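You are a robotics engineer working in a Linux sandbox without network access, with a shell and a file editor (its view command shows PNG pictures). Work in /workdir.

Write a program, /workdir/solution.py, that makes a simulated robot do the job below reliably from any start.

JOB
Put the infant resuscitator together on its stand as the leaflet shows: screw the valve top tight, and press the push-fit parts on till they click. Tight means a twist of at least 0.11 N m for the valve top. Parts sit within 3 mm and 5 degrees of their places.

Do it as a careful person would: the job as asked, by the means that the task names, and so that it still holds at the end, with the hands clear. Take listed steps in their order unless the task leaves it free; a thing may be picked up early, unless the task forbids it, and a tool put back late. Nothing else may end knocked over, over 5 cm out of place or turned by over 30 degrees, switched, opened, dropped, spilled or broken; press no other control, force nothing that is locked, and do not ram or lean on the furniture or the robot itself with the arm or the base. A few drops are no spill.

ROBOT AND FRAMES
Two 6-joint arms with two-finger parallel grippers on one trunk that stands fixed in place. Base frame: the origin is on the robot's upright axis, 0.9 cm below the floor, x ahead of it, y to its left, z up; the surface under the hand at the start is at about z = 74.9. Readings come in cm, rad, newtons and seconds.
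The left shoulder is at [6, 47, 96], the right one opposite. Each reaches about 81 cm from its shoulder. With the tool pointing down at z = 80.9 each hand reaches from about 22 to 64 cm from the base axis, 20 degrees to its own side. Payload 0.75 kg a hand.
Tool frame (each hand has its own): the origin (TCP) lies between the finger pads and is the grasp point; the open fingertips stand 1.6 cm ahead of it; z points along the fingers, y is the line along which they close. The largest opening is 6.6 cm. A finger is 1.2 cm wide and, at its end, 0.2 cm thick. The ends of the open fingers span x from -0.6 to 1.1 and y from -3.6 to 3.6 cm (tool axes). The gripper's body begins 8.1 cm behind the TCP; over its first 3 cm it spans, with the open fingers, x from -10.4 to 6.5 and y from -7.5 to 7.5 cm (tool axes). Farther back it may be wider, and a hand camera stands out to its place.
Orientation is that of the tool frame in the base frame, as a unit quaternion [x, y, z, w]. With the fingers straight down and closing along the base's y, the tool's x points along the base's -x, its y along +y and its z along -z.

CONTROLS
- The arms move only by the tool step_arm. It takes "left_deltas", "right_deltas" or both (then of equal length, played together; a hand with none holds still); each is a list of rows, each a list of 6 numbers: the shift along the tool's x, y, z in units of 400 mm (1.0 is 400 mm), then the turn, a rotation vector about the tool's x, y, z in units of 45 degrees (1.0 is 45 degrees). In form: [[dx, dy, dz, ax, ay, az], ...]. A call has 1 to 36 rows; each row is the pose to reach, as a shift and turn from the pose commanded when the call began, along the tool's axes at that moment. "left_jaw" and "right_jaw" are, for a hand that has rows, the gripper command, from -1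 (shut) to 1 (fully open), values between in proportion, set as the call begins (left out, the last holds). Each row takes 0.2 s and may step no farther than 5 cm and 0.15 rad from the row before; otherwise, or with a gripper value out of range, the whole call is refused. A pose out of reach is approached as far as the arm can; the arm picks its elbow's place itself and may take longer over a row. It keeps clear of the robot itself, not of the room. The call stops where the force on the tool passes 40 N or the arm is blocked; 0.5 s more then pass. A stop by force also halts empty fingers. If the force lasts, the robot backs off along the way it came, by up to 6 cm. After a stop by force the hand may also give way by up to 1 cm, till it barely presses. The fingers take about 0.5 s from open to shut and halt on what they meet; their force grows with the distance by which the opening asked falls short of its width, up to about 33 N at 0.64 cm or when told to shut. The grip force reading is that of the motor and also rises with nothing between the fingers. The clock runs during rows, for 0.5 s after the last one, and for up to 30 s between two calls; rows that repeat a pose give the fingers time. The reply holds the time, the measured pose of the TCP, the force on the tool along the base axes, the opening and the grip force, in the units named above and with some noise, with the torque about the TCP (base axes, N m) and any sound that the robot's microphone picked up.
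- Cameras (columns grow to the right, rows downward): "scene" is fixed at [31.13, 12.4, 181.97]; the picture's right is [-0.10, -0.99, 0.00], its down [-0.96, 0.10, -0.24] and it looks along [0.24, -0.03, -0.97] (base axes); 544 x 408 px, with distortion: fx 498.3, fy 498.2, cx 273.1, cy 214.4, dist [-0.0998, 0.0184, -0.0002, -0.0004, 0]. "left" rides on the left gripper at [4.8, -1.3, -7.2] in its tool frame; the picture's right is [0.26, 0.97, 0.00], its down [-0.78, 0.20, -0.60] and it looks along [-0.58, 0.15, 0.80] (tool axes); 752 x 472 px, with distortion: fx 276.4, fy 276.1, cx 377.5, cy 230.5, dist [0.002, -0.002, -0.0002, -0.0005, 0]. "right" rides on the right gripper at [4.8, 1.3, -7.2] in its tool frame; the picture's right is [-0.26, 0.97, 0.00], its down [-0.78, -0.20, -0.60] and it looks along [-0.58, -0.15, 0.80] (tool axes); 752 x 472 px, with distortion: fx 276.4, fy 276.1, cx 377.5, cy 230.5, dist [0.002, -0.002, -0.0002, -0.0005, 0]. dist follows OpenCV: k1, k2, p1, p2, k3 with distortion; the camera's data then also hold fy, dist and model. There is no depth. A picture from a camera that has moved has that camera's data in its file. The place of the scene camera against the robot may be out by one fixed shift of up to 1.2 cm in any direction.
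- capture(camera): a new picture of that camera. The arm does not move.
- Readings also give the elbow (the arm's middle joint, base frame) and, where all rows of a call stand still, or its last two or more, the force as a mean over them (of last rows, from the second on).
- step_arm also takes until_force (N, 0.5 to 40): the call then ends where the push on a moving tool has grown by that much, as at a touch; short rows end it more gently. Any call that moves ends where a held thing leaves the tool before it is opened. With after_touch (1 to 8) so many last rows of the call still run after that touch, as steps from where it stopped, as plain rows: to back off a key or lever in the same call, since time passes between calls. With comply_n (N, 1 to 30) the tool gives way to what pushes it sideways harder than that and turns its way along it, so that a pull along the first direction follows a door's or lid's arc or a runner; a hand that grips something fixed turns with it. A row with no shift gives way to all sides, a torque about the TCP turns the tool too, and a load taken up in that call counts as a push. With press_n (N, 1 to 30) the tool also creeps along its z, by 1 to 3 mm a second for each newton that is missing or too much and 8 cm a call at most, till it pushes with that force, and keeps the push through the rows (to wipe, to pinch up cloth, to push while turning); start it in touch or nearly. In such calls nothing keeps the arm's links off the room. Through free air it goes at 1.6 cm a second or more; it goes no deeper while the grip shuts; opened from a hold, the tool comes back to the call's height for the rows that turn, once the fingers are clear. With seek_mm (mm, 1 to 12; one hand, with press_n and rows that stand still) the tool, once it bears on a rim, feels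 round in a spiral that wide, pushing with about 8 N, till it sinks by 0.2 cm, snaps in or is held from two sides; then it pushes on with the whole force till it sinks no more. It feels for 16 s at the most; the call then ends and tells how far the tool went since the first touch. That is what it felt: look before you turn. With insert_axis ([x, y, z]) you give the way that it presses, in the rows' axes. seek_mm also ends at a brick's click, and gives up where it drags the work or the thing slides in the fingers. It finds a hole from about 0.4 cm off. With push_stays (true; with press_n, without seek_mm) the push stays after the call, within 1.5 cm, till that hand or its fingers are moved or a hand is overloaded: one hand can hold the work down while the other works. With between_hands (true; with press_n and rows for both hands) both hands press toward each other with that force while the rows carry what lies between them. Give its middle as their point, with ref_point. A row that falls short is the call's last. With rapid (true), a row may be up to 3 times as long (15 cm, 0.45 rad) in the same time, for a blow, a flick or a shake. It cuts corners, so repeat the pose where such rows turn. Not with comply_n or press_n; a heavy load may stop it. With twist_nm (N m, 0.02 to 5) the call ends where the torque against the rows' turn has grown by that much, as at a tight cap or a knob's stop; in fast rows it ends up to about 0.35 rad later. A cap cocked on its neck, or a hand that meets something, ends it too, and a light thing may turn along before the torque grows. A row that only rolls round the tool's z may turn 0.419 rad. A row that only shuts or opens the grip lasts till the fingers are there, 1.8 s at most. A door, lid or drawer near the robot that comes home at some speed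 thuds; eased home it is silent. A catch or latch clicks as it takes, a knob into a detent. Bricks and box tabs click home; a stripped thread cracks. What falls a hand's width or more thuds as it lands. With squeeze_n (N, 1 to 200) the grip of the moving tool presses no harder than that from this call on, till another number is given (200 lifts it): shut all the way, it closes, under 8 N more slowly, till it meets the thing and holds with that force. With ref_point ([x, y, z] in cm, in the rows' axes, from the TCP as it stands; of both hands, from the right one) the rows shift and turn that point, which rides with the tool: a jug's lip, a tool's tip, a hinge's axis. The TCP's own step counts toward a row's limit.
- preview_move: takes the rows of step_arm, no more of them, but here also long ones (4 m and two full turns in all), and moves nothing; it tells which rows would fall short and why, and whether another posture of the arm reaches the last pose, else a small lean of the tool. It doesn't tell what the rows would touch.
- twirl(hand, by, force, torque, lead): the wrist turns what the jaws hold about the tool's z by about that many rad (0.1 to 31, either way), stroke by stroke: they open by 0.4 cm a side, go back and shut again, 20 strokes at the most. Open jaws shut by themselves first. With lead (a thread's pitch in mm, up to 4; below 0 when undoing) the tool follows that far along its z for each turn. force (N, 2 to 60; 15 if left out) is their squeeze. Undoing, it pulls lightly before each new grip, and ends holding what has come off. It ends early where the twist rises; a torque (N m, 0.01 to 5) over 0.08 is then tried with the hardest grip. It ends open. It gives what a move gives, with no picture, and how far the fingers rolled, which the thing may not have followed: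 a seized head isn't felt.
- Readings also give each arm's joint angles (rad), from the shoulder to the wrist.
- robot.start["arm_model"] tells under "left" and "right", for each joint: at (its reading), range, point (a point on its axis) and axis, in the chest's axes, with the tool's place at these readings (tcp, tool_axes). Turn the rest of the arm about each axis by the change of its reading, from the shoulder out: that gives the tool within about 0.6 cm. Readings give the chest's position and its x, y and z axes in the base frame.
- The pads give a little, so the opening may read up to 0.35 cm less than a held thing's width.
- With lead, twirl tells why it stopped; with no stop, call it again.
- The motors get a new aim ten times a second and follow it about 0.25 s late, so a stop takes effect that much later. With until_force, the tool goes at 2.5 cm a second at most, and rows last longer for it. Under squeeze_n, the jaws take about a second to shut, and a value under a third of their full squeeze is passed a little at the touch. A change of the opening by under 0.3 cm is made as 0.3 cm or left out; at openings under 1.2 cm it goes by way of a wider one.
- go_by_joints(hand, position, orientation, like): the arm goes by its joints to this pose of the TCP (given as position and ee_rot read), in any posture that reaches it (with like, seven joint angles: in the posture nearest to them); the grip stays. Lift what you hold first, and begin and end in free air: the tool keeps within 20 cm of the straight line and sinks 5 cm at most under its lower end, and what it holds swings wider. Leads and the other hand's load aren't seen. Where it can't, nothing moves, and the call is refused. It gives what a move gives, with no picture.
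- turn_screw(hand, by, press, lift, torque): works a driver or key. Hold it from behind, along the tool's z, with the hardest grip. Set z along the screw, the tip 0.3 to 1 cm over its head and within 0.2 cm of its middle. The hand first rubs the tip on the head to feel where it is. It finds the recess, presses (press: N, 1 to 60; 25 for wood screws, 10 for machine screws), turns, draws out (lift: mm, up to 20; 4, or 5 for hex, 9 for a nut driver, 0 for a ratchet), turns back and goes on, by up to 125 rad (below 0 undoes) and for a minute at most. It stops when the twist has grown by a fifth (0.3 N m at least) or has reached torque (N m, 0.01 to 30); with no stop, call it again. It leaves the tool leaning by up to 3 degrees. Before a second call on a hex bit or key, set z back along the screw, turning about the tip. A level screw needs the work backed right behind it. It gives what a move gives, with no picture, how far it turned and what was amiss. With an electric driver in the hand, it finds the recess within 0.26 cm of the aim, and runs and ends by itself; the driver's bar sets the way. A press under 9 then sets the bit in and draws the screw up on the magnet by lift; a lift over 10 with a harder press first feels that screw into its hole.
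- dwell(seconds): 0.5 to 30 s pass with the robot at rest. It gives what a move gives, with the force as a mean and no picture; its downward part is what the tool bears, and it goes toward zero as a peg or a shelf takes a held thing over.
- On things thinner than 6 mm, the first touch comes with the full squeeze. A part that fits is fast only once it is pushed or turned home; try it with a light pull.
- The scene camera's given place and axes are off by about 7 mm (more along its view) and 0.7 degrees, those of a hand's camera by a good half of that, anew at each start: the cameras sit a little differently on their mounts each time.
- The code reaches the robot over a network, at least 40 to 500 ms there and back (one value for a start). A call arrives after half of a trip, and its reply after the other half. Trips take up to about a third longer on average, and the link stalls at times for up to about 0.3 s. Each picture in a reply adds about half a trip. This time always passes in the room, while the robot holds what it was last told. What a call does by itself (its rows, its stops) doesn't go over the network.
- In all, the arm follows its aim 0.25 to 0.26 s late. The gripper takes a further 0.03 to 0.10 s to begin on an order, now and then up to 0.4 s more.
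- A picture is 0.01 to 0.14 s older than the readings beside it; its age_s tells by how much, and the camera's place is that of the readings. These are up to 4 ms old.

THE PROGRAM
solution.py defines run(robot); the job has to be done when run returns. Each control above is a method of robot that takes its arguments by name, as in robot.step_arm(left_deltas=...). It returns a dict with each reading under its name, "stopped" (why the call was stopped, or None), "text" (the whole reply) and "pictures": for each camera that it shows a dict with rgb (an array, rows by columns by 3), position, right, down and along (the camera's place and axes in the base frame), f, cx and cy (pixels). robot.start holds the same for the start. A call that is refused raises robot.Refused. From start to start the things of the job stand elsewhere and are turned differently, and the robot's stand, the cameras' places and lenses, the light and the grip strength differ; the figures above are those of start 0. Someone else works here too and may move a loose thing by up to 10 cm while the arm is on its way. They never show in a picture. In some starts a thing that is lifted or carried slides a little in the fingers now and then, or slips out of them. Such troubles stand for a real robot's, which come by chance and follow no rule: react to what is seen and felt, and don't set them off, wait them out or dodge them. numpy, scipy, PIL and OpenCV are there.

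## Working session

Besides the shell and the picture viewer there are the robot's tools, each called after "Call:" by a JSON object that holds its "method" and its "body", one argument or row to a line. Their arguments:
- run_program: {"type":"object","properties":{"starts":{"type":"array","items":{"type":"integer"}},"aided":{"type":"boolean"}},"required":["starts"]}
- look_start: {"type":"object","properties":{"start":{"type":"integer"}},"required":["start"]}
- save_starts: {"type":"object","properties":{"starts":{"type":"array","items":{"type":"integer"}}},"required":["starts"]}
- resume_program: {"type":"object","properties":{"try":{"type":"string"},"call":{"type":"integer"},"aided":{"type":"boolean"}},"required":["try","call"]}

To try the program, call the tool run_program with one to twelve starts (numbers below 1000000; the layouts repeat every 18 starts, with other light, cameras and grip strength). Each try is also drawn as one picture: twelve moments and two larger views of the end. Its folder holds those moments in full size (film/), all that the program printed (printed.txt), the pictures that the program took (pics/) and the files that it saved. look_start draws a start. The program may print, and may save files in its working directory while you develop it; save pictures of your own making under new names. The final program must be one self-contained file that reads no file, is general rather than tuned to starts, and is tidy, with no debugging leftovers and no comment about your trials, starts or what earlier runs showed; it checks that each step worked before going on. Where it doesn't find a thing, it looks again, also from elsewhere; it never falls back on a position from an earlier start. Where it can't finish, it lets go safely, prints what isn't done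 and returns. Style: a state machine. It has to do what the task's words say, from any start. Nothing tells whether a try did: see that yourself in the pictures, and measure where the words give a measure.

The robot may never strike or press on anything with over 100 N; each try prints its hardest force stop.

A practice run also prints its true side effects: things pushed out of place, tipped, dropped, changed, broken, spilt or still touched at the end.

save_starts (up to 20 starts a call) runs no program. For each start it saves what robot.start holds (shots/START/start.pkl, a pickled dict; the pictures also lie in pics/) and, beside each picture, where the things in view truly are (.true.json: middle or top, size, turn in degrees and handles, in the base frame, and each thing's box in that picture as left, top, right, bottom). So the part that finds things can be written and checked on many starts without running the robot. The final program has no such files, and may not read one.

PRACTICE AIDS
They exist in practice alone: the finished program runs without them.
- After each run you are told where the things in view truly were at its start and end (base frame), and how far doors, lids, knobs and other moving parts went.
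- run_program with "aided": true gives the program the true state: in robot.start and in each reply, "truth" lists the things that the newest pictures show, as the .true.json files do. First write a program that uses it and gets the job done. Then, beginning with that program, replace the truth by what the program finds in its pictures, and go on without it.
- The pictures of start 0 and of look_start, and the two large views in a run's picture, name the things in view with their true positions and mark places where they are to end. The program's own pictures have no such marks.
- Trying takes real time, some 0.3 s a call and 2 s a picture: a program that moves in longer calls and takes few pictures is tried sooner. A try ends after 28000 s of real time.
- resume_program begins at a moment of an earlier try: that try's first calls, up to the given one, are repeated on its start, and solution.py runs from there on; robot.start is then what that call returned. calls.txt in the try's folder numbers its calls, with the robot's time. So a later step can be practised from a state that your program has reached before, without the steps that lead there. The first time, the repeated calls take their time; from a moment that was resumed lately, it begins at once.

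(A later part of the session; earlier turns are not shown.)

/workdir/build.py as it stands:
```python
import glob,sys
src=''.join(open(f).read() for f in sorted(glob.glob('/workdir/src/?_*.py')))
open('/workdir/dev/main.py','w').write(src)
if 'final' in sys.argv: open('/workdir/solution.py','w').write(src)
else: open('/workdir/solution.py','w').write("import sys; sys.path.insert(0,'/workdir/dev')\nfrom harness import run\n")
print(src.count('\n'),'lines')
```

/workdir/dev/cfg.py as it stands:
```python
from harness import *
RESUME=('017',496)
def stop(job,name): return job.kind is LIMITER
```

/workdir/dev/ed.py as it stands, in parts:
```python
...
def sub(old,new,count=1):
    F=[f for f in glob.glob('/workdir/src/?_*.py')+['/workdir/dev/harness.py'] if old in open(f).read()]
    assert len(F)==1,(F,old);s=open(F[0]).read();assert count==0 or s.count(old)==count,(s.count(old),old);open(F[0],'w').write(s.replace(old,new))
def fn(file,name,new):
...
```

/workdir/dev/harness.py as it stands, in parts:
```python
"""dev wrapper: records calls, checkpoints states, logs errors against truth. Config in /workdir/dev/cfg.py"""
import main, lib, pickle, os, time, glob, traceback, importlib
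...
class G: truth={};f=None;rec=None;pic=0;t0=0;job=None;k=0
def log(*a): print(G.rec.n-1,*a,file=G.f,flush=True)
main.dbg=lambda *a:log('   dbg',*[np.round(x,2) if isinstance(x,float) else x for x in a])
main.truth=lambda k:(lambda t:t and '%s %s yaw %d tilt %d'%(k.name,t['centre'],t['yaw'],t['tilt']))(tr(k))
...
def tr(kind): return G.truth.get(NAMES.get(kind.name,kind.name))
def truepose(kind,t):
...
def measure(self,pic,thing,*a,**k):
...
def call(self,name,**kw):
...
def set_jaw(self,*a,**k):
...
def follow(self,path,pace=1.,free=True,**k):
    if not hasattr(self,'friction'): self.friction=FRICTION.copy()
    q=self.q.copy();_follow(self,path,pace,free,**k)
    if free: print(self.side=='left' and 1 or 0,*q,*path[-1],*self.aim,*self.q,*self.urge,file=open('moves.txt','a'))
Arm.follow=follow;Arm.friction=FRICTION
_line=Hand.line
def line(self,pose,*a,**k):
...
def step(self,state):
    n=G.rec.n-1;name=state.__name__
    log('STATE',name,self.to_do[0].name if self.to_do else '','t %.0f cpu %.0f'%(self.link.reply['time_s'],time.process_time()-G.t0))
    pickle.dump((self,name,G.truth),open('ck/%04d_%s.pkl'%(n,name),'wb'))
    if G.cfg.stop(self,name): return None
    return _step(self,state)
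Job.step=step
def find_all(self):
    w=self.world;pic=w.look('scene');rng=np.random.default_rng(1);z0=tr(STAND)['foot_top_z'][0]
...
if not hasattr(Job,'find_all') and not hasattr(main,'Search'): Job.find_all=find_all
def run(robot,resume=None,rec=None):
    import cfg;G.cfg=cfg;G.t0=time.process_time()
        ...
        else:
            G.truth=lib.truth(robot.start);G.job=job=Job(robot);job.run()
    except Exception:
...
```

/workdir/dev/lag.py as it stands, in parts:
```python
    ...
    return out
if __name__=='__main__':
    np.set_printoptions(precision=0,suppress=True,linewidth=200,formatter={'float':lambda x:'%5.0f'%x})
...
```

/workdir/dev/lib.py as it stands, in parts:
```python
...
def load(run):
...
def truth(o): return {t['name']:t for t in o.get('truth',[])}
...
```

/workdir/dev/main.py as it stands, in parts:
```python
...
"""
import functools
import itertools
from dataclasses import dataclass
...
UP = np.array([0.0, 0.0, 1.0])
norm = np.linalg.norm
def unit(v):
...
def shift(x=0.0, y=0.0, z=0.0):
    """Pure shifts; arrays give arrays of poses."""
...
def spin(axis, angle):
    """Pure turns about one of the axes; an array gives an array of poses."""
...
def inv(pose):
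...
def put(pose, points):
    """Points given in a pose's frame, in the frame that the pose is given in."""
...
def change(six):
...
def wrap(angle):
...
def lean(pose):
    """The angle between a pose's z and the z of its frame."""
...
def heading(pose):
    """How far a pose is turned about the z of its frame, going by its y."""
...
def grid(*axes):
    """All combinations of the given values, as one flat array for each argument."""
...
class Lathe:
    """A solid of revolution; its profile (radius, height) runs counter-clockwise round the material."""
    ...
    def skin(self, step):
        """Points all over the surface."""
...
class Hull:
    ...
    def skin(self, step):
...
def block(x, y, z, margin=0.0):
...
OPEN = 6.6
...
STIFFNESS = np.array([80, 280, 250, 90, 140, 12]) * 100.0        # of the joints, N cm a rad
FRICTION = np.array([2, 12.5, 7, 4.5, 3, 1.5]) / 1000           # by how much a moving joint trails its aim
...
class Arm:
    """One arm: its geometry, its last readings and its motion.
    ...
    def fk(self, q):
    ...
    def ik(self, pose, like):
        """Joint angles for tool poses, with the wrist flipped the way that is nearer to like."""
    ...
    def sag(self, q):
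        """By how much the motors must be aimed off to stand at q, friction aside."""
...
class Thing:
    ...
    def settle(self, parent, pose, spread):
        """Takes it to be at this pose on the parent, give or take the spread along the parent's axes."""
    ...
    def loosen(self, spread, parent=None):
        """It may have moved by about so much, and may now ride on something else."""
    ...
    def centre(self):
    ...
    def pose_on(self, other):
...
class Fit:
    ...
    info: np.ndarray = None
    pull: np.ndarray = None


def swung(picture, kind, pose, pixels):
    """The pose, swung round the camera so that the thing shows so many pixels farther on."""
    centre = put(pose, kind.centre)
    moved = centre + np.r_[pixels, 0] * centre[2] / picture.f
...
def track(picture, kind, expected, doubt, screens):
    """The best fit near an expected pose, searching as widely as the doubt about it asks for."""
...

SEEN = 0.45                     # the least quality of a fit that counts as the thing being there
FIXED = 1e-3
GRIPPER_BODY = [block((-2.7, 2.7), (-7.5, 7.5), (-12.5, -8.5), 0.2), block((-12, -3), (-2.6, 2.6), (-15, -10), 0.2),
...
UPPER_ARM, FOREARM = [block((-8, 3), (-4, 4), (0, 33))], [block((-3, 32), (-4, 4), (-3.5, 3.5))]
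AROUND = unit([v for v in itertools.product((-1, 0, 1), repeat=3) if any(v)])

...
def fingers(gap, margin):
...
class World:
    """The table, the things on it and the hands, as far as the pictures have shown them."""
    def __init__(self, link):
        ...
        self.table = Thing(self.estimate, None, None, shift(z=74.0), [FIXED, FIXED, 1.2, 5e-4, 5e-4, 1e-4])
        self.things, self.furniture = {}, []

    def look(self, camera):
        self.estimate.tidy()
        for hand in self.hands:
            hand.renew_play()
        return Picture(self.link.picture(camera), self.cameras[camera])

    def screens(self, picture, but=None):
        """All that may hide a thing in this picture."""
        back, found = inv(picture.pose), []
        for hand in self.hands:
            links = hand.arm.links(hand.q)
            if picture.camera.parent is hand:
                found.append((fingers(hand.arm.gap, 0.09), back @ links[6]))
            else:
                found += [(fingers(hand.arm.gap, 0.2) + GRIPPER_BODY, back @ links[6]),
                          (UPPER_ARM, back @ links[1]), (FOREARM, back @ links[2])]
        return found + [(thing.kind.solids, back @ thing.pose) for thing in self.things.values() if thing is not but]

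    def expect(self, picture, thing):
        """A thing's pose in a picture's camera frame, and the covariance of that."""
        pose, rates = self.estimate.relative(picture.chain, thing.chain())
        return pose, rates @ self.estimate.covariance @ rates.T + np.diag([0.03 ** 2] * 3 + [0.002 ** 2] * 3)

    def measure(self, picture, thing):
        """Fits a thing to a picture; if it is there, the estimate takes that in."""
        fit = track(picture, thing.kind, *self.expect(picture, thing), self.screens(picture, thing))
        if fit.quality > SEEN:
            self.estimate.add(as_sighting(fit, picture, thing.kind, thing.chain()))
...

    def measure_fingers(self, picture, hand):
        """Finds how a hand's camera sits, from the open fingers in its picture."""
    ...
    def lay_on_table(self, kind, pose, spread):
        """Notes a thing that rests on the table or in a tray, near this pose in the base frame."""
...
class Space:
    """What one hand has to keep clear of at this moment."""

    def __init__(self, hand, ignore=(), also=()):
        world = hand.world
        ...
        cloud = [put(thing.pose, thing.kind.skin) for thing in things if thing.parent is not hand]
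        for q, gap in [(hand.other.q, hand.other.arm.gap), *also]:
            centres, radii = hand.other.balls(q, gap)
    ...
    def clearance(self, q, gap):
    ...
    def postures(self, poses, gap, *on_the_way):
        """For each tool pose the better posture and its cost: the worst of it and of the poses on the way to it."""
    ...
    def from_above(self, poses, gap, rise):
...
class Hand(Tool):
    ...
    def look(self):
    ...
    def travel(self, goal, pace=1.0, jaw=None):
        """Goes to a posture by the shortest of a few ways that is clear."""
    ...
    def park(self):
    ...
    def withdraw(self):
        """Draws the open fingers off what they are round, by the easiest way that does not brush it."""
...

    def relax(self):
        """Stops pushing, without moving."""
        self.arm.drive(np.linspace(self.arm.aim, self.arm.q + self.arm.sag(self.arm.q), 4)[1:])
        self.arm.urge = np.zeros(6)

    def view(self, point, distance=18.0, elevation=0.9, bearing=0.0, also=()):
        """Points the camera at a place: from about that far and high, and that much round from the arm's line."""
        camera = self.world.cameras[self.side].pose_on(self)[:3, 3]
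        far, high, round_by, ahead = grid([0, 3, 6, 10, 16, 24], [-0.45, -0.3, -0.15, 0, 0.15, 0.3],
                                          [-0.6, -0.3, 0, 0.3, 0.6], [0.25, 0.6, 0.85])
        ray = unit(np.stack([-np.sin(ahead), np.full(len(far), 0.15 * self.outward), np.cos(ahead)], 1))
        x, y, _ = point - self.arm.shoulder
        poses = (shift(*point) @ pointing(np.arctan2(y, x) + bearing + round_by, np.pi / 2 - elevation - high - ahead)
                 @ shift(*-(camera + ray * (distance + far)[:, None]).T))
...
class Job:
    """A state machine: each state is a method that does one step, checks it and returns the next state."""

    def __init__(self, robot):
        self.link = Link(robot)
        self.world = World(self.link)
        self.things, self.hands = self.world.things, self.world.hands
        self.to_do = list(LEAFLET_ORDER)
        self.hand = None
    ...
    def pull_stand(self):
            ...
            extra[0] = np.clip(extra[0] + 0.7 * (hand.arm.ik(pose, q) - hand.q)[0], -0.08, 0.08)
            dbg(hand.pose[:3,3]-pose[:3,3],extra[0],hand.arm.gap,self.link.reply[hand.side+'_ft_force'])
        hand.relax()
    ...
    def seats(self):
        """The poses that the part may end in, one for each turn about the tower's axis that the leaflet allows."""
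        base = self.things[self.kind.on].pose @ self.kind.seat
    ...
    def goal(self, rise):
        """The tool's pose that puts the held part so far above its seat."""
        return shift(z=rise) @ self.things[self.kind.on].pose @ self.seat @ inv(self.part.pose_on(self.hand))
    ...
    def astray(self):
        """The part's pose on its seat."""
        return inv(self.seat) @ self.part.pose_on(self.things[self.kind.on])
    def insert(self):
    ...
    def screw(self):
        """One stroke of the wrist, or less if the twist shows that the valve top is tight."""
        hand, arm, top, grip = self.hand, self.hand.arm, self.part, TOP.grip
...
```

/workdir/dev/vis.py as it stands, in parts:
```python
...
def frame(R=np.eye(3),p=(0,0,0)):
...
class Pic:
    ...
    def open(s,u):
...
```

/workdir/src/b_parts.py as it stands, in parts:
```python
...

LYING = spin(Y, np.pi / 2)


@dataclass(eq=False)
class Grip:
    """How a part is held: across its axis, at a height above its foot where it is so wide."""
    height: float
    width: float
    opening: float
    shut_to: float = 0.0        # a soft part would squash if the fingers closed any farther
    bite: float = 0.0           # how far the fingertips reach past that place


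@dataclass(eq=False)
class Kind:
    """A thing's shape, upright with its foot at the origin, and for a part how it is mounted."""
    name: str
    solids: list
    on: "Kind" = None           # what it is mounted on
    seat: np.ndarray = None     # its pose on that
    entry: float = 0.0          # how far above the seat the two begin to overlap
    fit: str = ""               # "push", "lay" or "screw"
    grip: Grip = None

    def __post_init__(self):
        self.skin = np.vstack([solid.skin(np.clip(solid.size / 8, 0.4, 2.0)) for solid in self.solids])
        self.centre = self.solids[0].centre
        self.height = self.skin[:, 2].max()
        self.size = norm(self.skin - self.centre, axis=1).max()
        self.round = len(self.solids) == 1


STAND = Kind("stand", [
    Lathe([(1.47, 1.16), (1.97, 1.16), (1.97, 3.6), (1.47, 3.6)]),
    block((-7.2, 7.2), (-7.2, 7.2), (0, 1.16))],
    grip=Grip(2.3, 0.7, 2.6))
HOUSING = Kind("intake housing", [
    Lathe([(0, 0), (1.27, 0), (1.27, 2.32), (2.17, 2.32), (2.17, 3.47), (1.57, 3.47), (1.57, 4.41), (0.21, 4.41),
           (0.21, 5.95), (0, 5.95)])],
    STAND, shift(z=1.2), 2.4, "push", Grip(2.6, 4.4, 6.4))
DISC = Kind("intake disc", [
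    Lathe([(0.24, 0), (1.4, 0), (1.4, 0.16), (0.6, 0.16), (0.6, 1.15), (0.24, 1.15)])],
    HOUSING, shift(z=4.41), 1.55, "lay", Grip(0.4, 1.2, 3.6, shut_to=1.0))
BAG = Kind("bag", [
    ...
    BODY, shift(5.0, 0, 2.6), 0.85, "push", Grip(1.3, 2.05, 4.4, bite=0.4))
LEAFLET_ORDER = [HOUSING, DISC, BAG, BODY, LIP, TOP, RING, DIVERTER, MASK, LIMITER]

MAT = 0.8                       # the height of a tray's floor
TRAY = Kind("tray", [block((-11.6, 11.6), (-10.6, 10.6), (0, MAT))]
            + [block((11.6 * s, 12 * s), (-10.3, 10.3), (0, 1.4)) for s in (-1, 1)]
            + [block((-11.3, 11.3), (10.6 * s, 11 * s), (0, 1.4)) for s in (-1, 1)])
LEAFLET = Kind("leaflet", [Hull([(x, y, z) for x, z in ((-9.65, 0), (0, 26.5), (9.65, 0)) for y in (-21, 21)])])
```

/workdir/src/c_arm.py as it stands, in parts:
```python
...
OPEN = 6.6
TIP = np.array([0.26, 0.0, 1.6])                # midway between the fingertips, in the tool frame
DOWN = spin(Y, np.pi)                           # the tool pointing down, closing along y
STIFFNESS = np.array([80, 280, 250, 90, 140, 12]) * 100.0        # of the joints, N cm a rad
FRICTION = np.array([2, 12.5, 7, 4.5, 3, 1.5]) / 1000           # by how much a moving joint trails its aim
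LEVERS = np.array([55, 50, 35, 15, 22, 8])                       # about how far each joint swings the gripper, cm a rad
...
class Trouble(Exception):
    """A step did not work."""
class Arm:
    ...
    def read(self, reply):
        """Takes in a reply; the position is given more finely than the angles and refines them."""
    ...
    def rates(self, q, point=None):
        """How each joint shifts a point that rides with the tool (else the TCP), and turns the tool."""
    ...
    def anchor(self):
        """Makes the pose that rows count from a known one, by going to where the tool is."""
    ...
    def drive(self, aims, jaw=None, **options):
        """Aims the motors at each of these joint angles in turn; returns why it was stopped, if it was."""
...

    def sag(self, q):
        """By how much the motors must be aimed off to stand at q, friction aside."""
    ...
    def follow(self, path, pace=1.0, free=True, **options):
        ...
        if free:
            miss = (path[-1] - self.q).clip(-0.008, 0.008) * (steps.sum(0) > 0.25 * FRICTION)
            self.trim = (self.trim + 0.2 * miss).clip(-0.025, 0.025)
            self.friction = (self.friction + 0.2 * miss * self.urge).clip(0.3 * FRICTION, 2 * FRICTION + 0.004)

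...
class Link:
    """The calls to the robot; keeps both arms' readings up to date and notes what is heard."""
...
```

View /workdir/view/a.png

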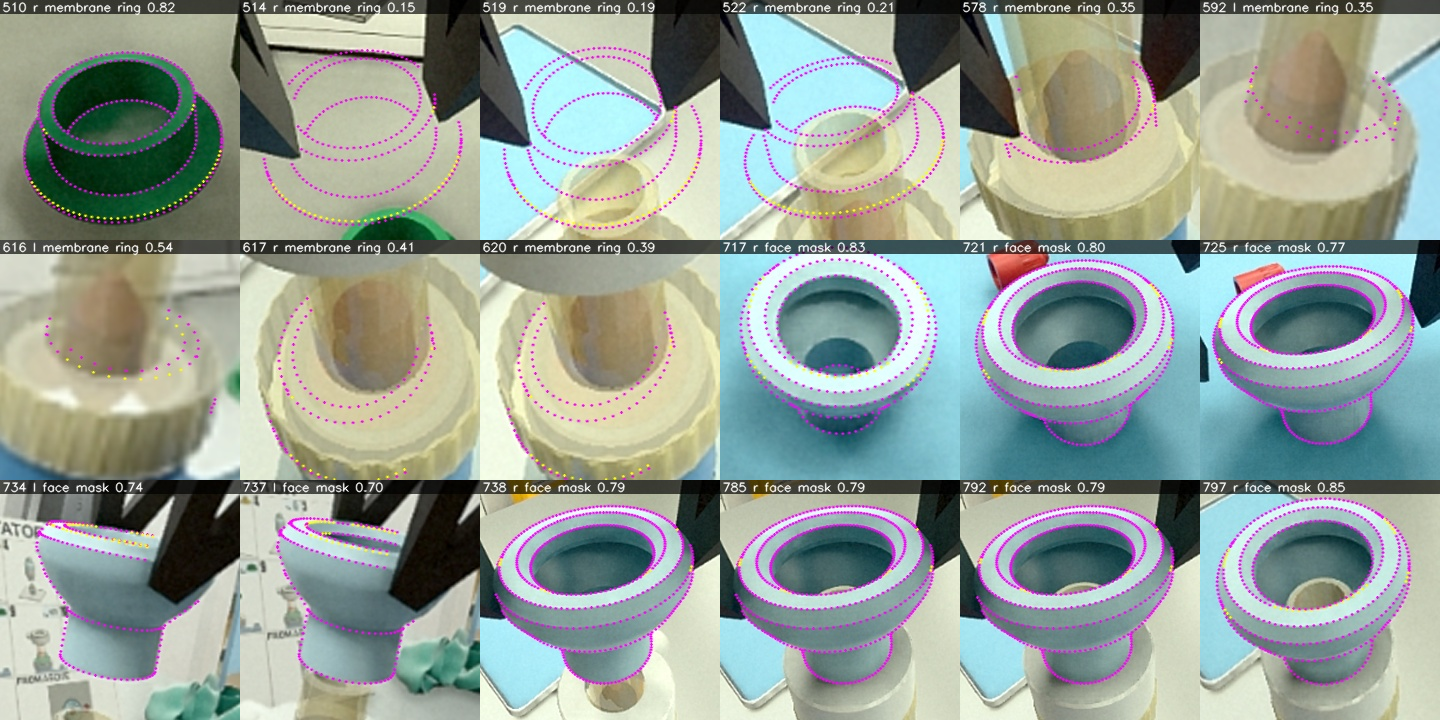

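```bash
cd /workdir && cat dev/plot.py; cat > dev/lag3.py <<'E'
import sys; sys.path.insert(0,'/workdir/dev')
from harness import *
class R: pass
def calls(run,side):
    "yield (kw, aim_before, aims, q_before, q_after, tau) rebuilt from a log; needs ck at first call"
    L=lib.load(run);ck=sorted(glob.glob(f'/workdir/runs/{run}*/ck/*'))
    ck=ck[0] if int(ck[0].split('/')[-1][:4]) else ck[1];n0=int(ck.split('/')[-1][:4])
    job=pickle.load(open(ck,'rb'))[0];arm=job.link.arms[side=='right'];aim=arm.aim.copy();out=[]
    for n,name,kw,o in L[1:]:
        if n<=n0 or name=='capture':continue
        q0=arm.q.copy();arm.read(o)
        if side+'_deltas' in kw:
            a0=aim.copy();P=arm.fk(aim);A=[]
            for r in kw[side+'_deltas']:
                aim=arm.ik(P@change(np.array(r)*np.repeat([40,np.pi/4],3)),aim);A.append(aim)
            if o['stopped']: aim=arm.q.copy();continue
            tau=np.r_[o[side+'_ft_force'],100*np.array(o[side+'_torque'])]@arm.rates(arm.q)
            out.append((n,a0,np.array(A),q0,arm.q.copy(),tau))
    arm.trim=np.zeros(6)
    return arm,out
if __name__=='__main__':
    im=np.full((900,1500,3),255,np.uint8)
    for run,col in (('018',(0,0,200)),):
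        arm,C=calls(run,'right')
        for n,a0,A,q0,q,tau in C:
            lag=1000*(A[-1]-q-arm.sag(q));dq=1000*(q-q0);t=-1000*tau/STIFFNESS
            for j in range(5):
                s=[20,5,8,12,12][j]
                cv2.circle(im,(int(150+300*j+np.clip(dq[j]*10,-140,140)),int(150-lag[j]*s)),2,col,-1)
                cv2.circle(im,(int(150+300*j+np.clip(dq[j]*10,-140,140)),int(450-t[j]*s)),2,col,-1)
                cv2.circle(im,(int(150+300*j+lag[j]*s),int(750-t[j]*s)),2,col,-1)
        N=np.array([A[-1]-q+tau/STIFFNESS for n,a0,A,q0,q,tau in C]);N-=N.mean(0)
        print('joint noise',1000*N.std(0),'lag1 corr',[round(np.corrcoef(N[1:,j],N[:-1,j])[0,1],2) for j in range(6)],'lag3',[round(np.corrcoef(N[3:,j],N[:-3,j])[0,1],2) for j in range(6)])
        Cn=N@arm.rates(q).T;print('cart',Cn.std(0)*[10,10,10,1000,1000,1000]);print(np.corrcoef(N.T))
        D=np.array([A[-1]-a0 for n,a0,A,q0,q,tau in C]);W=np.linalg.lstsq(D,N,rcond=None)[0];print(W,1000*(N-D@W).std(0))
    for j in range(5):
        for i in range(3):
            cv2.rectangle(im,(300*j,300*i),(300*j+300,300*i+300),(0,0,0));cv2.drawMarker(im,(150+300*j,150+300*i),(170,170,170),0,300)
        cv2.putText(im,'j%d +-%.0f'%(j,150/[20,5,8,12,12][j]),(300*j+4,14),0,.45,(0,0,0))
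    cv2.imwrite('/workdir/view/a.png',im)
E
python dev/lag3.py
```

```text
import numpy as np,cv2
COL=[(200,0,0),(0,0,220),(0,150,0),(200,0,200),(0,150,150),(0,0,0)]
def panel(series,title='',w=500,h=260,line=True):
    im=np.full((h,w,3),255,np.uint8);X=np.concatenate([s[0] for s in series]);Y=np.concatenate([s[1] for s in series])
    x0,x1,y0,y1=X.min(),X.max()+1e-9,Y.min(),Y.max()+1e-9
    f=lambda x,y:np.c_[50+(np.asarray(x)-x0)/(x1-x0)*(w-60),h-22-(np.asarray(y)-y0)/(y1-y0)*(h-40)].astype(np.int32)
    for t in np.linspace(0,1,5):
        y=y0+t*(y1-y0);p=f([x0,x1],[y,y]);cv2.line(im,tuple(p[0]),tuple(p[1]),(220,)*3);cv2.putText(im,'%.3g'%y,(0,p[0,1]+4),0,.4,(0,0,0))
        x=x0+t*(x1-x0);p=f([x,x],[y0,y1]);cv2.line(im,tuple(p[0]),tuple(p[1]),(220,)*3);cv2.putText(im,'%.3g'%x,(p[0,0]-25,h-6),0,.4,(0,0,0))
    for k,s in enumerate(series):
        p=f(*s)
        if line:cv2.polylines(im,[p],False,COL[k%6],1,cv2.LINE_AA)
        for a in p:cv2.circle(im,tuple(a),2,COL[k%6],-1)
    cv2.putText(im,title,(60,13),0,.45,(0,0,0));return im
joint noise [ 3.52 11.65 10.42  3.31 16.65  3.49] lag1 corr [np.float64(0.01), np.float64(0.4), np.float64(0.25), np.float64(0.22), np.float64(0.22), np.float64(0.12)] lag3 [np.float64(0.0), np.float64(0.1), np.float64(0.17), np.float64(0.03), np.float64(0.01), np.float64(-0.01)]
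cart [ 2.75  3.76 10.05 28.89 21.46  4.72]
[[ 1.   -0.22 -0.1   0.13 -0.24  0.08]
 [-0.22  1.    0.65 -0.01  0.95 -0.07]
 [-0.1   0.65  1.    0.14  0.69 -0.13]
 [ 0.13 -0.01  0.14  1.    0.01 -0.48]
 [-0.24  0.95  0.69  0.01  1.   -0.12]
 [ 0.08 -0.07 -0.13 -0.48 -0.12  1.  ]]
[[ 0.03 -0.37 -0.06 -0.04 -0.57 -0.06]
 [-0.03  0.43  0.13 -0.    0.49  0.01]
 [ 0.04 -0.14 -0.3   0.   -0.21  0.05]
 [-0.01 -0.03  0.07  0.2  -0.07 -0.15]
 [ 0.02  0.1  -0.19 -0.01  0.27  0.06]
 [-0.03  0.19 -0.03 -0.01  0.15  0.37]] [ 3.44  9.05  9.63  2.86 11.94  3.01]
```

View /workdir/view/a.png

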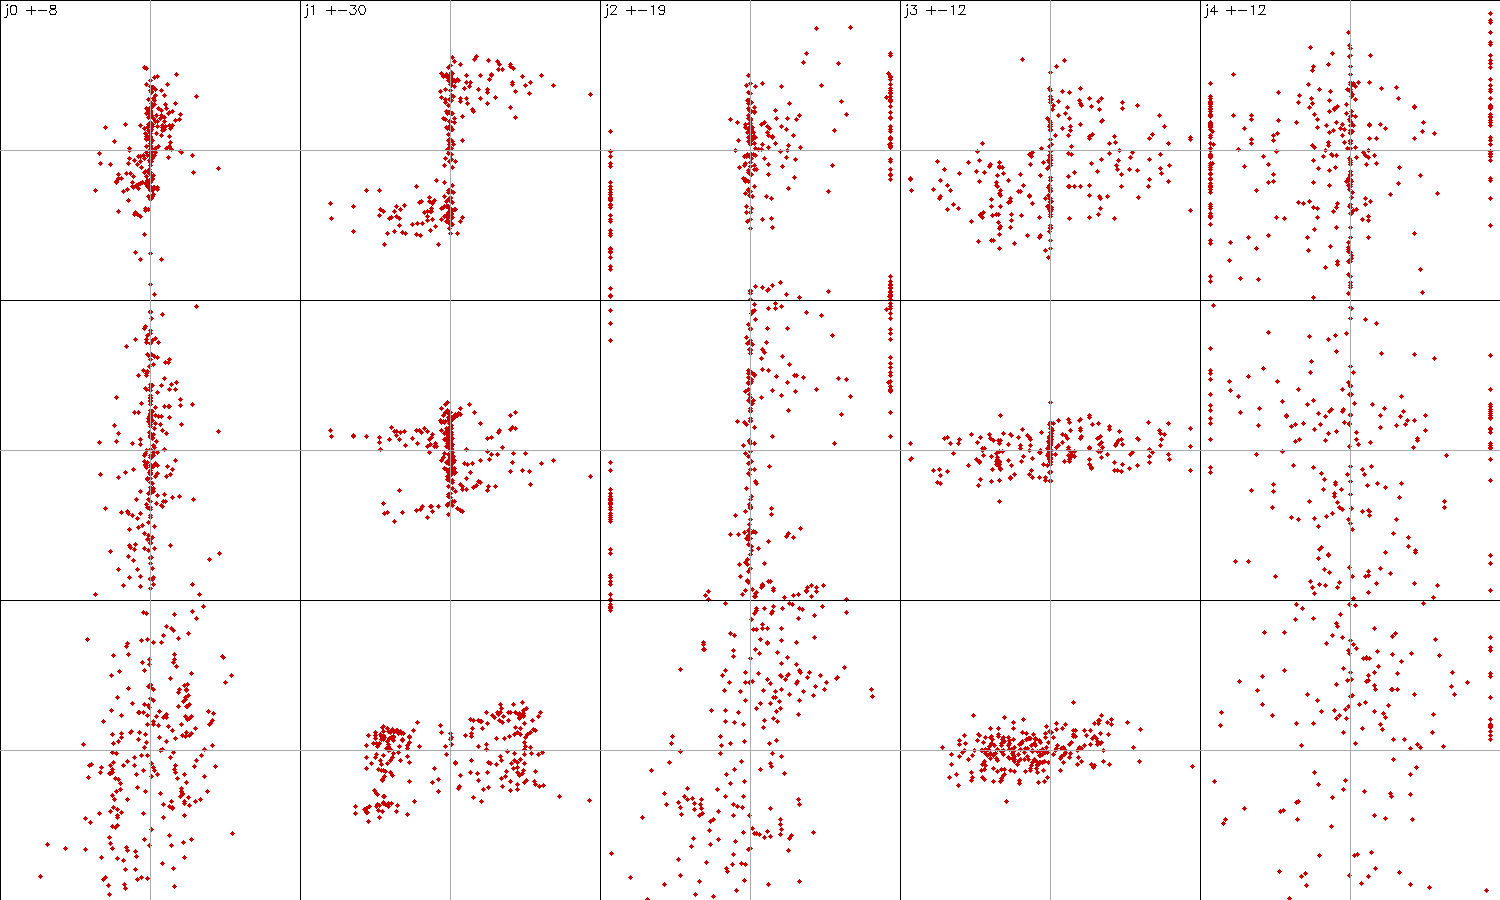

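```bash
cd /workdir/dev; cat > cfg.py <<'E'
from harness import *
RESUME=('017',496);STATE='more'
def more(self):
    hand=self.hands[1];arm=hand.arm
    q0=np.array([0.3,0.3,1.0,0,1.3,0]);arm.follow([q0])
    d=np.ones(6)*.02
    for rep,rows in enumerate((3,3,3,10,10,1,1)):
        arm.drive([q0-3*d]*3);arm.drive([q0]*3);O=[]
        for k in range(1,9):
            a=q0+k*d
            arm.drive([a-d/2,a,a] if rows==3 else [a] if rows==1 else list(np.linspace(a-d,a,7)[1:])+[a]*4);O.append(1000*(a-arm.q))
        O=np.array(O);log('dbg',rows,'j0',O[:,0].round(1),'j3',O[:,3].round(1),'j4',O[:,4].round(1),O.std(0).round(1))
    for rep in range(2):
        arm.drive([q0-3*d]*3);arm.drive([q0]*3);O=[]
        for k in range(1,25):
            a=q0+k*.002*np.eye(6)[4];arm.drive([a]*2);O.append(1000*(arm.q-q0))
        O=np.array(O);log('dbg','j4',O[:,4].round(1),'\ndbg j3',O[:,3].round(1))
Job.more=more
def stop(job,name): return False
E
```

```text
(no output)
```

Call:
{"method": "resume_program", "body": {
  "try": "017_start17",
  "call": 496,
  "aided": true
}}

```text
start 17: the program ran to its end; ended at 1131 s after 123 calls; force stops 0; side effects: none; picture: runs/020_start17/film.png
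truly, at the start (base frame, cm): resuscitator stand middle [57.4, -11.7, 75.0], turned -92.0 degrees; intake housing middle [46.4, 19.3, 77.0], turned -8.0 degrees; intake disc middle [47.1, 30.8, 74.6], turned 102.0 degrees; lip valve middle [52.9, -44.0, 74.5], turned -44.0 degrees; membrane ring middle [55.8, -33.9, 73.7], turned -116.0 degrees; resuscitator bag middle [58.4, 30.5, 77.1], turned -98.0 degrees; valve body middle [56.8, 17.1, 76.0], turned 93.0 degrees; valve top middle [34.3, -31.1, 76.5], turned -97.0 degrees; exhaust diverter middle [40.3, -24.1, 74.8], turned 81.0 degrees; face mask middle [41.5, -37.4, 76.0], turned -45.0 degrees; pressure limiter middle [39.8, -30.1, 75.0], turned 20.0 degrees; valve parts tray middle [39.8, -31.8, 73.9], turned -97.0 degrees; bag parts tray middle [54.6, 24.0, 73.9], turned -103.0 degrees
truly, at the end (base frame, cm): resuscitator stand middle [38.4, -2.4, 75.0], turned -87.0 degrees; intake housing middle [38.4, -2.4, 77.5], turned -17.0 degrees; lip valve middle [38.5, -2.5, 94.5], turned -18.0 degrees; membrane ring middle [55.8, -33.9, 73.7], turned -116.0 degrees; resuscitator bag middle [38.4, -2.4, 84.5], turned 38.0 degrees; valve body middle [36.4, -2.6, 91.8], turned -174.0 degrees; valve top middle [38.4, -2.4, 95.3], turned -31.0 degrees; exhaust diverter middle [40.3, -24.1, 74.8], turned 81.0 degrees; face mask middle [41.5, -37.4, 76.0], turned -45.0 degrees; pressure limiter middle [39.8, -30.1, 75.0], turned 20.0 degrees; bag parts tray middle [54.6, 24.0, 73.9], turned -103.0 degrees; resuscitator leaflet middle [73.7, -39.0, 86.5], turned -109.0 degrees; valve parts tray middle [39.8, -31.8, 73.9], turned -97.0 degrees
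```

```bash
cd /workdir && ./lg 020 'dbg|Error' 250
```

```text
507 dbg 3 j0 [2.  0.  2.5 3.2 3.4 2.5 2.6 2.5] j3 [3.  5.  2.2 3.1 0.8 2.8 0.3 2.7] j4 [-2.7 -2.2  4.6  6.1  9.2  5.3  6.5  4.6] [1.  3.  6.1 1.4 3.9 2.1]
517 dbg 3 j0 [-0.4  0.9  1.4 -0.6  2.6  4.5  1.4  4.4] j3 [ 1.2 -0.   0.7  6.6  4.2 -0.2  1.7 -0.9] j4 [7.7 8.1 1.9 1.  3.9 1.1 3.9 1.4] [1.8 2.6 4.4 2.4 2.7 2.7]
527 dbg 3 j0 [ 2.6  2.7  5.8 -0.4 -1.   4.4  3.7  3.5] j3 [ 1.2 -0.1 -1.1  6.9  4.  -0.4  1.9  1.2] j4 [6.2 4.4 6.1 6.3 7.  3.6 2.2 9.7] [2.1 2.8 2.5 2.4 2.1 2.1]
537 dbg 10 j0 [2.2 1.6 2.4 1.6 1.8 2.9 1.9 0.4] j3 [3.1 3.2 1.1 3.2 1.9 1.  2.  0.8] j4 [9.2 7.  7.  3.6 2.1 6.5 4.4 2.9] [0.7 2.2 4.2 1.  2.3 2.6]
547 dbg 10 j0 [-0.4  1.3  1.7  3.2  0.3  2.4  1.4  1.6] j3 [ 6.2  3.1 -1.1  1.1  2.1  4.8  5.8  3.3] j4 [ 5.8  6.9  7.5  6.6  5.3  1.1  2.  -1. ] [1.  2.7 3.9 2.3 2.9 2. ]
557 dbg 1 j0 [-0.6 -1.4 -0.7 -0.6 -2.6  2.5  0.6  0.4] j3 [ 4.1  3.3  6.1  4.7  2.2 -0.2  7.3  4.5] j4 [1.4 3.2 2.3 5.1 7.2 8.  4.4 8.4] [1.4 1.4 1.8 2.2 2.5 1.6]
567 dbg 1 j0 [ 4.   1.5  4.1  1.6 -0.   2.5 -1.8 -0.4] j3 [3.  2.2 2.  5.2 4.  2.8 4.  6.5] j4 [14.4  7.   7.   9.8  3.7 10.2  7.2  5.7] [2.  2.7 5.8 1.4 3.1 2.5]
593 dbg j4 [-1.6 -0.4 -0.4 -0.5 -0.3 -0.   5.9 14.1 14.1 13.6 13.6 20.4 20.4 20.4 18.7 18.7 31.4 31.5 31.5 31.5 31.5 31.4 37.1 37.1] 
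dbg j3 [-8.9 -8.8 -8.8 -8.8 -8.8 -6.9 -6.8 -4.8 -3.  -3.1 -3.1 -2.  -2.1 -2.1 -2.  -2.  -0.1 -0.1 -0.1 -0.2 -0.2 -0.3 -3.3 -3.3]
619 dbg j4 [-14.2 -13.9  -3.3  -3.3  -3.3  -3.   -3.   10.7  10.7  10.7  10.7   9.3  15.6  15.6  15.6  27.8  29.5  29.5  28.1  28.1  26.1  26.1  36.8  37. ] 
dbg j3 [ 1.8  1.8  1.7  1.7  1.7  1.7  1.7  1.7  1.7  2.2  2.2  2.3 -1.8 -1.8 -1.8  0.3  0.3  0.3  0.3  0.3  0.3  0.3  0.1  0.1]
```

```bash
cd /workdir && cat > /tmp/p.py <<'E'
import sys; sys.path.insert(0,'/workdir/dev')
from lag3 import *
im=np.full((640,1600,3),255,np.uint8);R=[8,25,25,16,16]
for i,(run,side) in enumerate((('018','right'),('010','left'))):
    arm,C=calls(run,side)
    for n,a0,A,q0,q,tau in C:
        if np.abs(A[-1]-a0).max()<1e-6: continue
        x=1000*(A[-1]-q0-arm.sag(q));dq=1000*(q-q0)
        for j in range(5):
            if abs(x[j])<R[j] and abs(dq[j])<R[j]: cv2.circle(im,(int(160+320*j+x[j]*160/R[j]),int(160+320*i-dq[j]*160/R[j])),2,(0,0,200) if len(A)>1 else (200,0,0),-1)
for j in range(5):
    for i in range(2):
        cv2.rectangle(im,(320*j,320*i),(320*j+320,320*i+320),(0,0,0));cv2.drawMarker(im,(160+320*j,160+320*i),(170,170,170),0,320)
    cv2.putText(im,'j%d +-%.0f'%(j,R[j]),(320*j+4,14),0,.45,(0,0,0))
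cv2.imwrite('/workdir/view/a.png',im)
E
python /tmp/p.py
```

```text
(no output)
```

View /workdir/view/a.png

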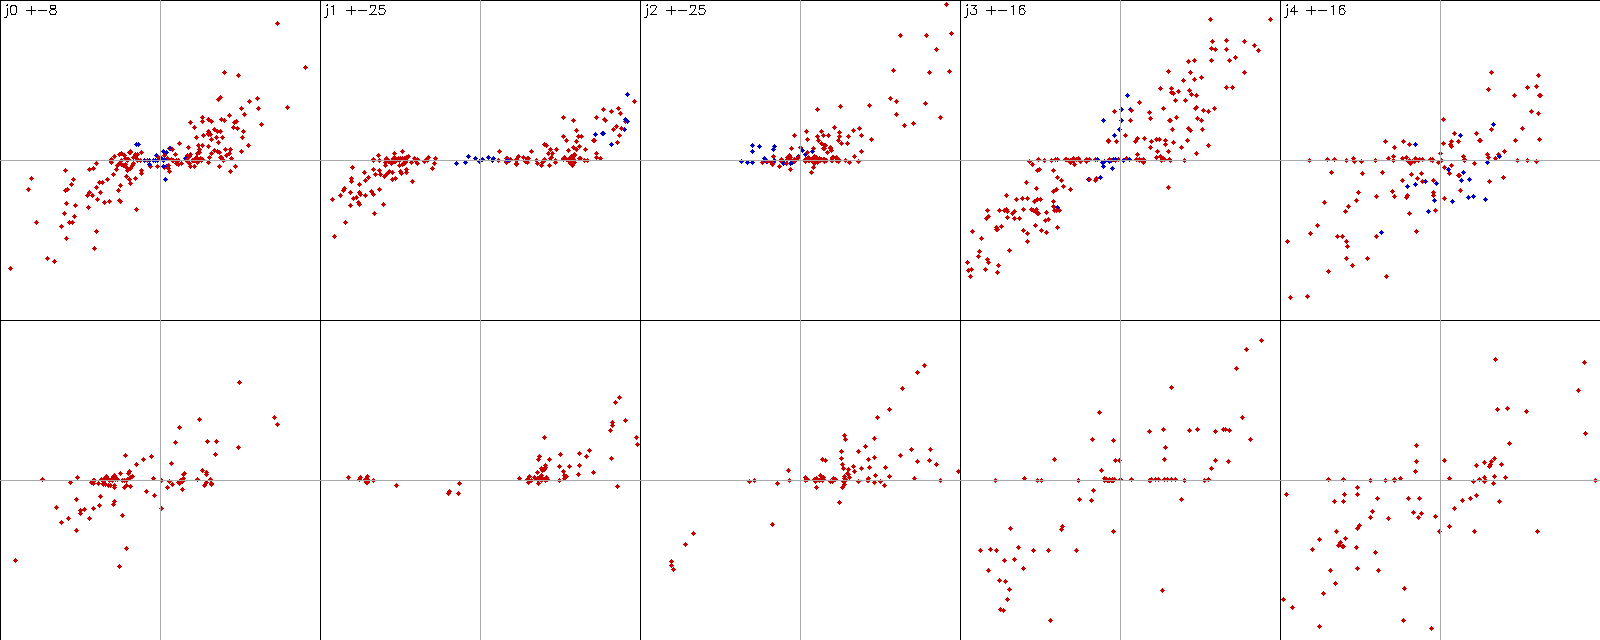

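```bash
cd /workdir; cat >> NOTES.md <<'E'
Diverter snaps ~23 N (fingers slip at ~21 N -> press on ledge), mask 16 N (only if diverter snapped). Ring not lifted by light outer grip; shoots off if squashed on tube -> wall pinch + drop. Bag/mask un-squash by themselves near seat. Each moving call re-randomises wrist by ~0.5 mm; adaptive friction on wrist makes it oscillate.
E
cat > src/h_job.py <<'E'


# ---------------------------------------------------------------------------------------------
# The job
# ---------------------------------------------------------------------------------------------

YAWS = np.radians(np.arange(0, 360, 10))
TILTS = np.radians(np.arange(-180, 180, 5))
ROLL = np.eye(6)[5]
TIGHT = 0.2                     # N m as the motor reads it; the wrist's own friction is about 0.03 of that
SLID = [0.25, 0.05, 0.25, 0.05, 0.12, 0.05]                      # how far a part may have shifted in the fingers
BY_THE_SIDE = Grip(1.0, 4.0, OPEN, bite=0.6)                     # on the valve body, below the thread


class Job:
    """A state machine: each state is a method that does one step, checks it and returns the next state.

    survey > calibrate > choose_spot (> pull_stand), then for each part in the leaflet's order
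    approach (> search) > pick > carry (> put_down) > align > insert > release > check, where a push
    fit adds push (> press_home) and the valve top adds steady > screw; at last square_up > finish.
    Trouble in any state leads to recover, and too much of it to give_up.
    """

    def __init__(self, robot):
        self.link = Link(robot)
        self.world = World(self.link)
        self.things, self.hands = self.world.things, self.world.hands
        self.to_do = list(LEAFLET_ORDER)
        self.tries = collections.Counter()
        self.hand, self.seat, self.spot = self.hands[0], None, None
        self.fast = False       # whether the part has clicked or is screwed tight

    def run(self, state):
        while state:
            state = self.step(state)

    def step(self, state):
        try:
            return state()
        except Trouble as trouble:
            print(f"{state.__name__}: {trouble}")
            return self.recover if self.may_try("recover", 10) else self.give_up

    def may_try(self, what, times):
        """Counts an attempt at something, for the part that is being mounted."""
        self.tries[what, len(self.to_do)] += 1
        return self.tries[what, len(self.to_do)] <= times

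    # What the states share

    @property
    def kind(self):
        return self.to_do[0] if self.to_do else None

    @property
    def part(self):
        return self.things.get(self.kind)

    @property
    def tower(self):
        return [self.things[kind] for kind in [STAND] + LEAFLET_ORDER if kind not in self.to_do]

    def astray(self):
        """The part's pose on its seat."""
        return inv(self.seat) @ self.part.pose_on(self.things[self.kind.on])

    def height(self):
        return self.astray()[2, 3]

    def foot(self):
        """The held part's foot in the tool's frame."""
        return self.part.pose_on(self.hand)[:3, 3]

    def goal(self, height):
        """The tool's pose that puts the held part so far above its seat."""
        return self.things[self.kind.on].pose @ self.seat @ shift(z=height) @ inv(self.part.pose_on(self.hand))

    def sees(self, hand, thing, *others):
        picture = hand.look()
        for other in others:
            self.world.measure(picture, other)
        return self.world.measure(picture, thing).seen

    def shake_tower(self):
        """The tower stands loosely in the socket, so it may lean and turn whenever it is touched."""
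        if HOUSING not in self.to_do:
            self.things[HOUSING].loosen([0.05, 0.05, 0.03, 0.008, 0.008, FIXED if BODY in self.to_do else 0.1])

    def watch(self):
        """Measures the part and the top of the tower with both hands' cameras; tells if the part was seen."""
        return any([self.sees(hand, self.part, *self.tower[-5:]) for hand in (self.hand.other, self.hand)])

    def holds(self):
        """Whether the part is still between the fingers; if so, it is measured there."""
        for spread in (0.3, 1.0, 3.0):
            self.part.loosen(spread * np.array(SLID))
            if self.sees(self.hand, self.part):
                return self.hand.arm.gap > 0.3 * self.kind.grip.width
        return False

    def reach(self, hand, thing, held, q, opening):
        """Brings the open fingers down round a thing, making sure on the way that it is still there."""
        hand.travel(hand.arm.ik(shift(z=5) @ thing.pose @ held, q), jaw=opening)
        for rise in (5, 2):
            if rise < 5:
                hand.line(shift(z=rise) @ thing.pose @ held)
            if not self.sees(hand, thing):
                raise Trouble(f"the {thing.kind.name} is no longer where it was")
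        hand.correct(thing.pose @ held, tolerance=0.12)
        hand.arrive(thing.pose @ held)

    # Getting ready

    def sweep(self):
        """Pictures of the whole table, from the scene camera and then from each hand high above it."""
        for hand in self.hands:
            hand.park()
        yield self.world.look("scene")
        for hand in (self.hand, self.hand.other):
            for q in LOOKOUTS:
                hand.travel(np.array(q), jaw=OPEN)
                yield hand.look()
            hand.park()

    def survey(self):
        for hand in self.hands:
            hand.arm.anchor()
            self.world.measure_fingers(hand.look(), hand)
            hand.arm.follow([hand.rest])
        self.find_all(list(self.sweep()))
        return self.calibrate

    def calibrate(self):
        """Looks at the stand from several sides, which shows how the arms' readings err."""
        stand = self.things[STAND]
        for hand in self.hands:
            for distance, elevation, bearing in ((24, 0.7, 0.7), (22, 0.7, -0.7), (18, 1.3, 0)):
                hand.view(stand.centre, distance, elevation, bearing)
                self.sees(hand, stand, *self.world.near(hand.pose[:3, 3], 25, stand))
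            hand.park()
        return self.choose_spot

    def choose_spot(self):
        """Finds a free place for the stand where a hand can stand upright above the valve top."""
        stand = self.things[STAND]
        here = stand.centre[:2]
        spots = here + np.stack(grid(np.arange(-24, 25), np.arange(-24, 25)), 1)
        spots = spots[norm(spots - here, axis=1).argsort()]
        left, right = (norm(spots - hand.arm.shoulder[:2], axis=1) for hand in self.hands)
        cost = (0.3 * (left - 60).clip(0) ** 2 + 0.3 * (right - 58).clip(0) ** 2
                + 4 * (np.minimum(left, right) - 54).clip(0) ** 2 + 0.3 * norm(spots - here, axis=1))
        others = [thing for thing in [*self.things.values(), *self.world.furniture] if thing is not stand]
        others = cKDTree(np.vstack([put(thing.pose, thing.kind.skin)[:, :2] for thing in others]))
        plate = put(stand.pose, STAND.skin[(np.abs(STAND.skin).max(1) > 7) & (STAND.skin[:, 2] < 0.1)])[:, :2] - here
        room = min(others.query(plate + here)[0].min() - 0.1, 1.5)
        i = next(i for i in cost.argsort() if i == 0 or (
            self.world.inland(plate + spots[i]).min() > 1
            and others.query(plate + np.linspace(here, spots[i], 12)[:, None], distance_upper_bound=2)[0].min() > room))
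        dbg(here, spots[i], left[i], right[i], cost[0], cost[i])
        if cost[0] - cost[i] < 15 or not self.may_try("pull", 3):
            return self.approach
        self.spot = spots[i]
        return self.pull_stand

    def pull_stand(self):
        """Takes the stand by the wall of its socket and slides it, bearing some of its weight."""
        stand, grip = self.things[STAND], STAND.grip
        way = np.r_[self.spot - stand.centre[:2], 0]
        yaw, tilt = grid(YAWS, np.radians(np.arange(0, 41, 5)))
        holds = grip.pose(yaw, tilt)
        plans = []
        for hand in self.hands:
            space = Space(hand, [stand])
            q, cost = space.from_above(stand.pose @ holds, grip.opening, 5)
            cost += space.cost(hand.arm.ik(shift(*way) @ stand.pose @ holds, q), grip.opening) + 2 * tilt ** 2
            lever = abs(np.cross(stand.centre - hand.arm.shoulder, unit(way))[2])
            plans.append((cost.min() + lever / 60, hand, holds[cost.argmin()], q[cost.argmin()]))
        cost, hand, held, q = min(plans, key=lambda plan: plan[0])
        if np.isinf(cost):
            return self.approach
        self.hand = hand
        self.reach(hand, stand, held, q, grip.opening)
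        hand.arm.set_jaw(0)
        start, extra = hand.pose, np.zeros(6)
        hand.arm.urge = np.array([0, -1, -1, 0, 0, 0])
        hand.arm.glide(hand.bearing(start, 4 * UP))
        for share in [*np.linspace(0, 1, int(norm(way) / 2.5) + 2)[1:], 1, 1]:
            pose = shift(*way * share) @ start
            if hand.arm.glide(hand.bearing(pose, 4 * UP + 4 * unit(way)) + extra, 6):
                break
            extra[0] = np.clip(extra[0] + 0.7 * (hand.arm.ik(pose, q) - hand.q)[0], -0.08, 0.08)
        hand.relax()
        hand.arm.set_jaw(grip.opening)
        moved = shift(*(put(hand.pose, TIP) - put(start, TIP))[:2])
        self.things[STAND] = self.world.lay_on_table(STAND, moved @ stand.pose, [0.7, 0.7, 0.02])
        hand.line(shift(z=5) @ hand.pose)
        self.find_stand(hand)
        hand.park()
        return self.choose_spot

    def find_stand(self, hand):
        hand.view(self.things[STAND].centre, 22, 0.8)
        picture = hand.look()
        if not (self.world.measure(picture, self.things[STAND]).seen or self.world.find(picture, STAND)
                or any(self.world.find(picture, STAND) for picture in self.sweep())):
            raise Trouble("the stand is not to be seen")

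    # Fetching a part

    def approach(self):
        """Takes a close look at the part, and at what lies round it."""
        if not self.part:
            return self.search
        self.hand = hand = min(self.hands, key=lambda hand: norm(self.part.centre - hand.arm.shoulder))
        hand.other.park()
        hand.view(self.part.centre, 16 + self.kind.size, 1.0)
        picture = hand.look()
        for thing in self.world.near(self.part.centre, 18, *self.tower):
            if thing.parent is self.world.table:
                self.world.find_again(picture, thing)
        return self.pick if self.part else self.search

    def search(self):
        if not any(self.world.find(picture, self.kind) for picture in self.sweep()) or not self.may_try("search", 8):
            raise Trouble(f"the {self.kind.name} is not to be found")
        return self.approach

    def seats(self):
        """The poses that the part may end in, one for each turn about the tower's axis that the leaflet allows."""
        base = self.things[self.kind.on].pose @ self.kind.seat
        if self.kind is BODY:
            yaws = heading(self.things[STAND].pose) + np.arange(4) * np.pi / 2
            x, y, _ = self.hands[1].arm.shoulder - base[:3, 3]
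            yaws = yaws[np.abs(wrap(yaws - np.arctan2(y, x))) < 0.9]
        elif self.kind is DIVERTER:
            yaws = heading(self.things[BODY].pose) + np.array([np.pi])
        else:
            yaws = YAWS
        return base @ spin(Z, yaws - heading(base))

    def plan_hold(self):
        """The best way to hold the part, both to take it from where it is and to mount it."""
        hand, kind, grip, pose = self.hand, self.kind, self.kind.grip, self.part.pose
        yaw, tilt = grid(YAWS + np.arctan2(pose[2, 1], pose[2, 0]), TILTS)
        holds = grip.pose(yaw, tilt)
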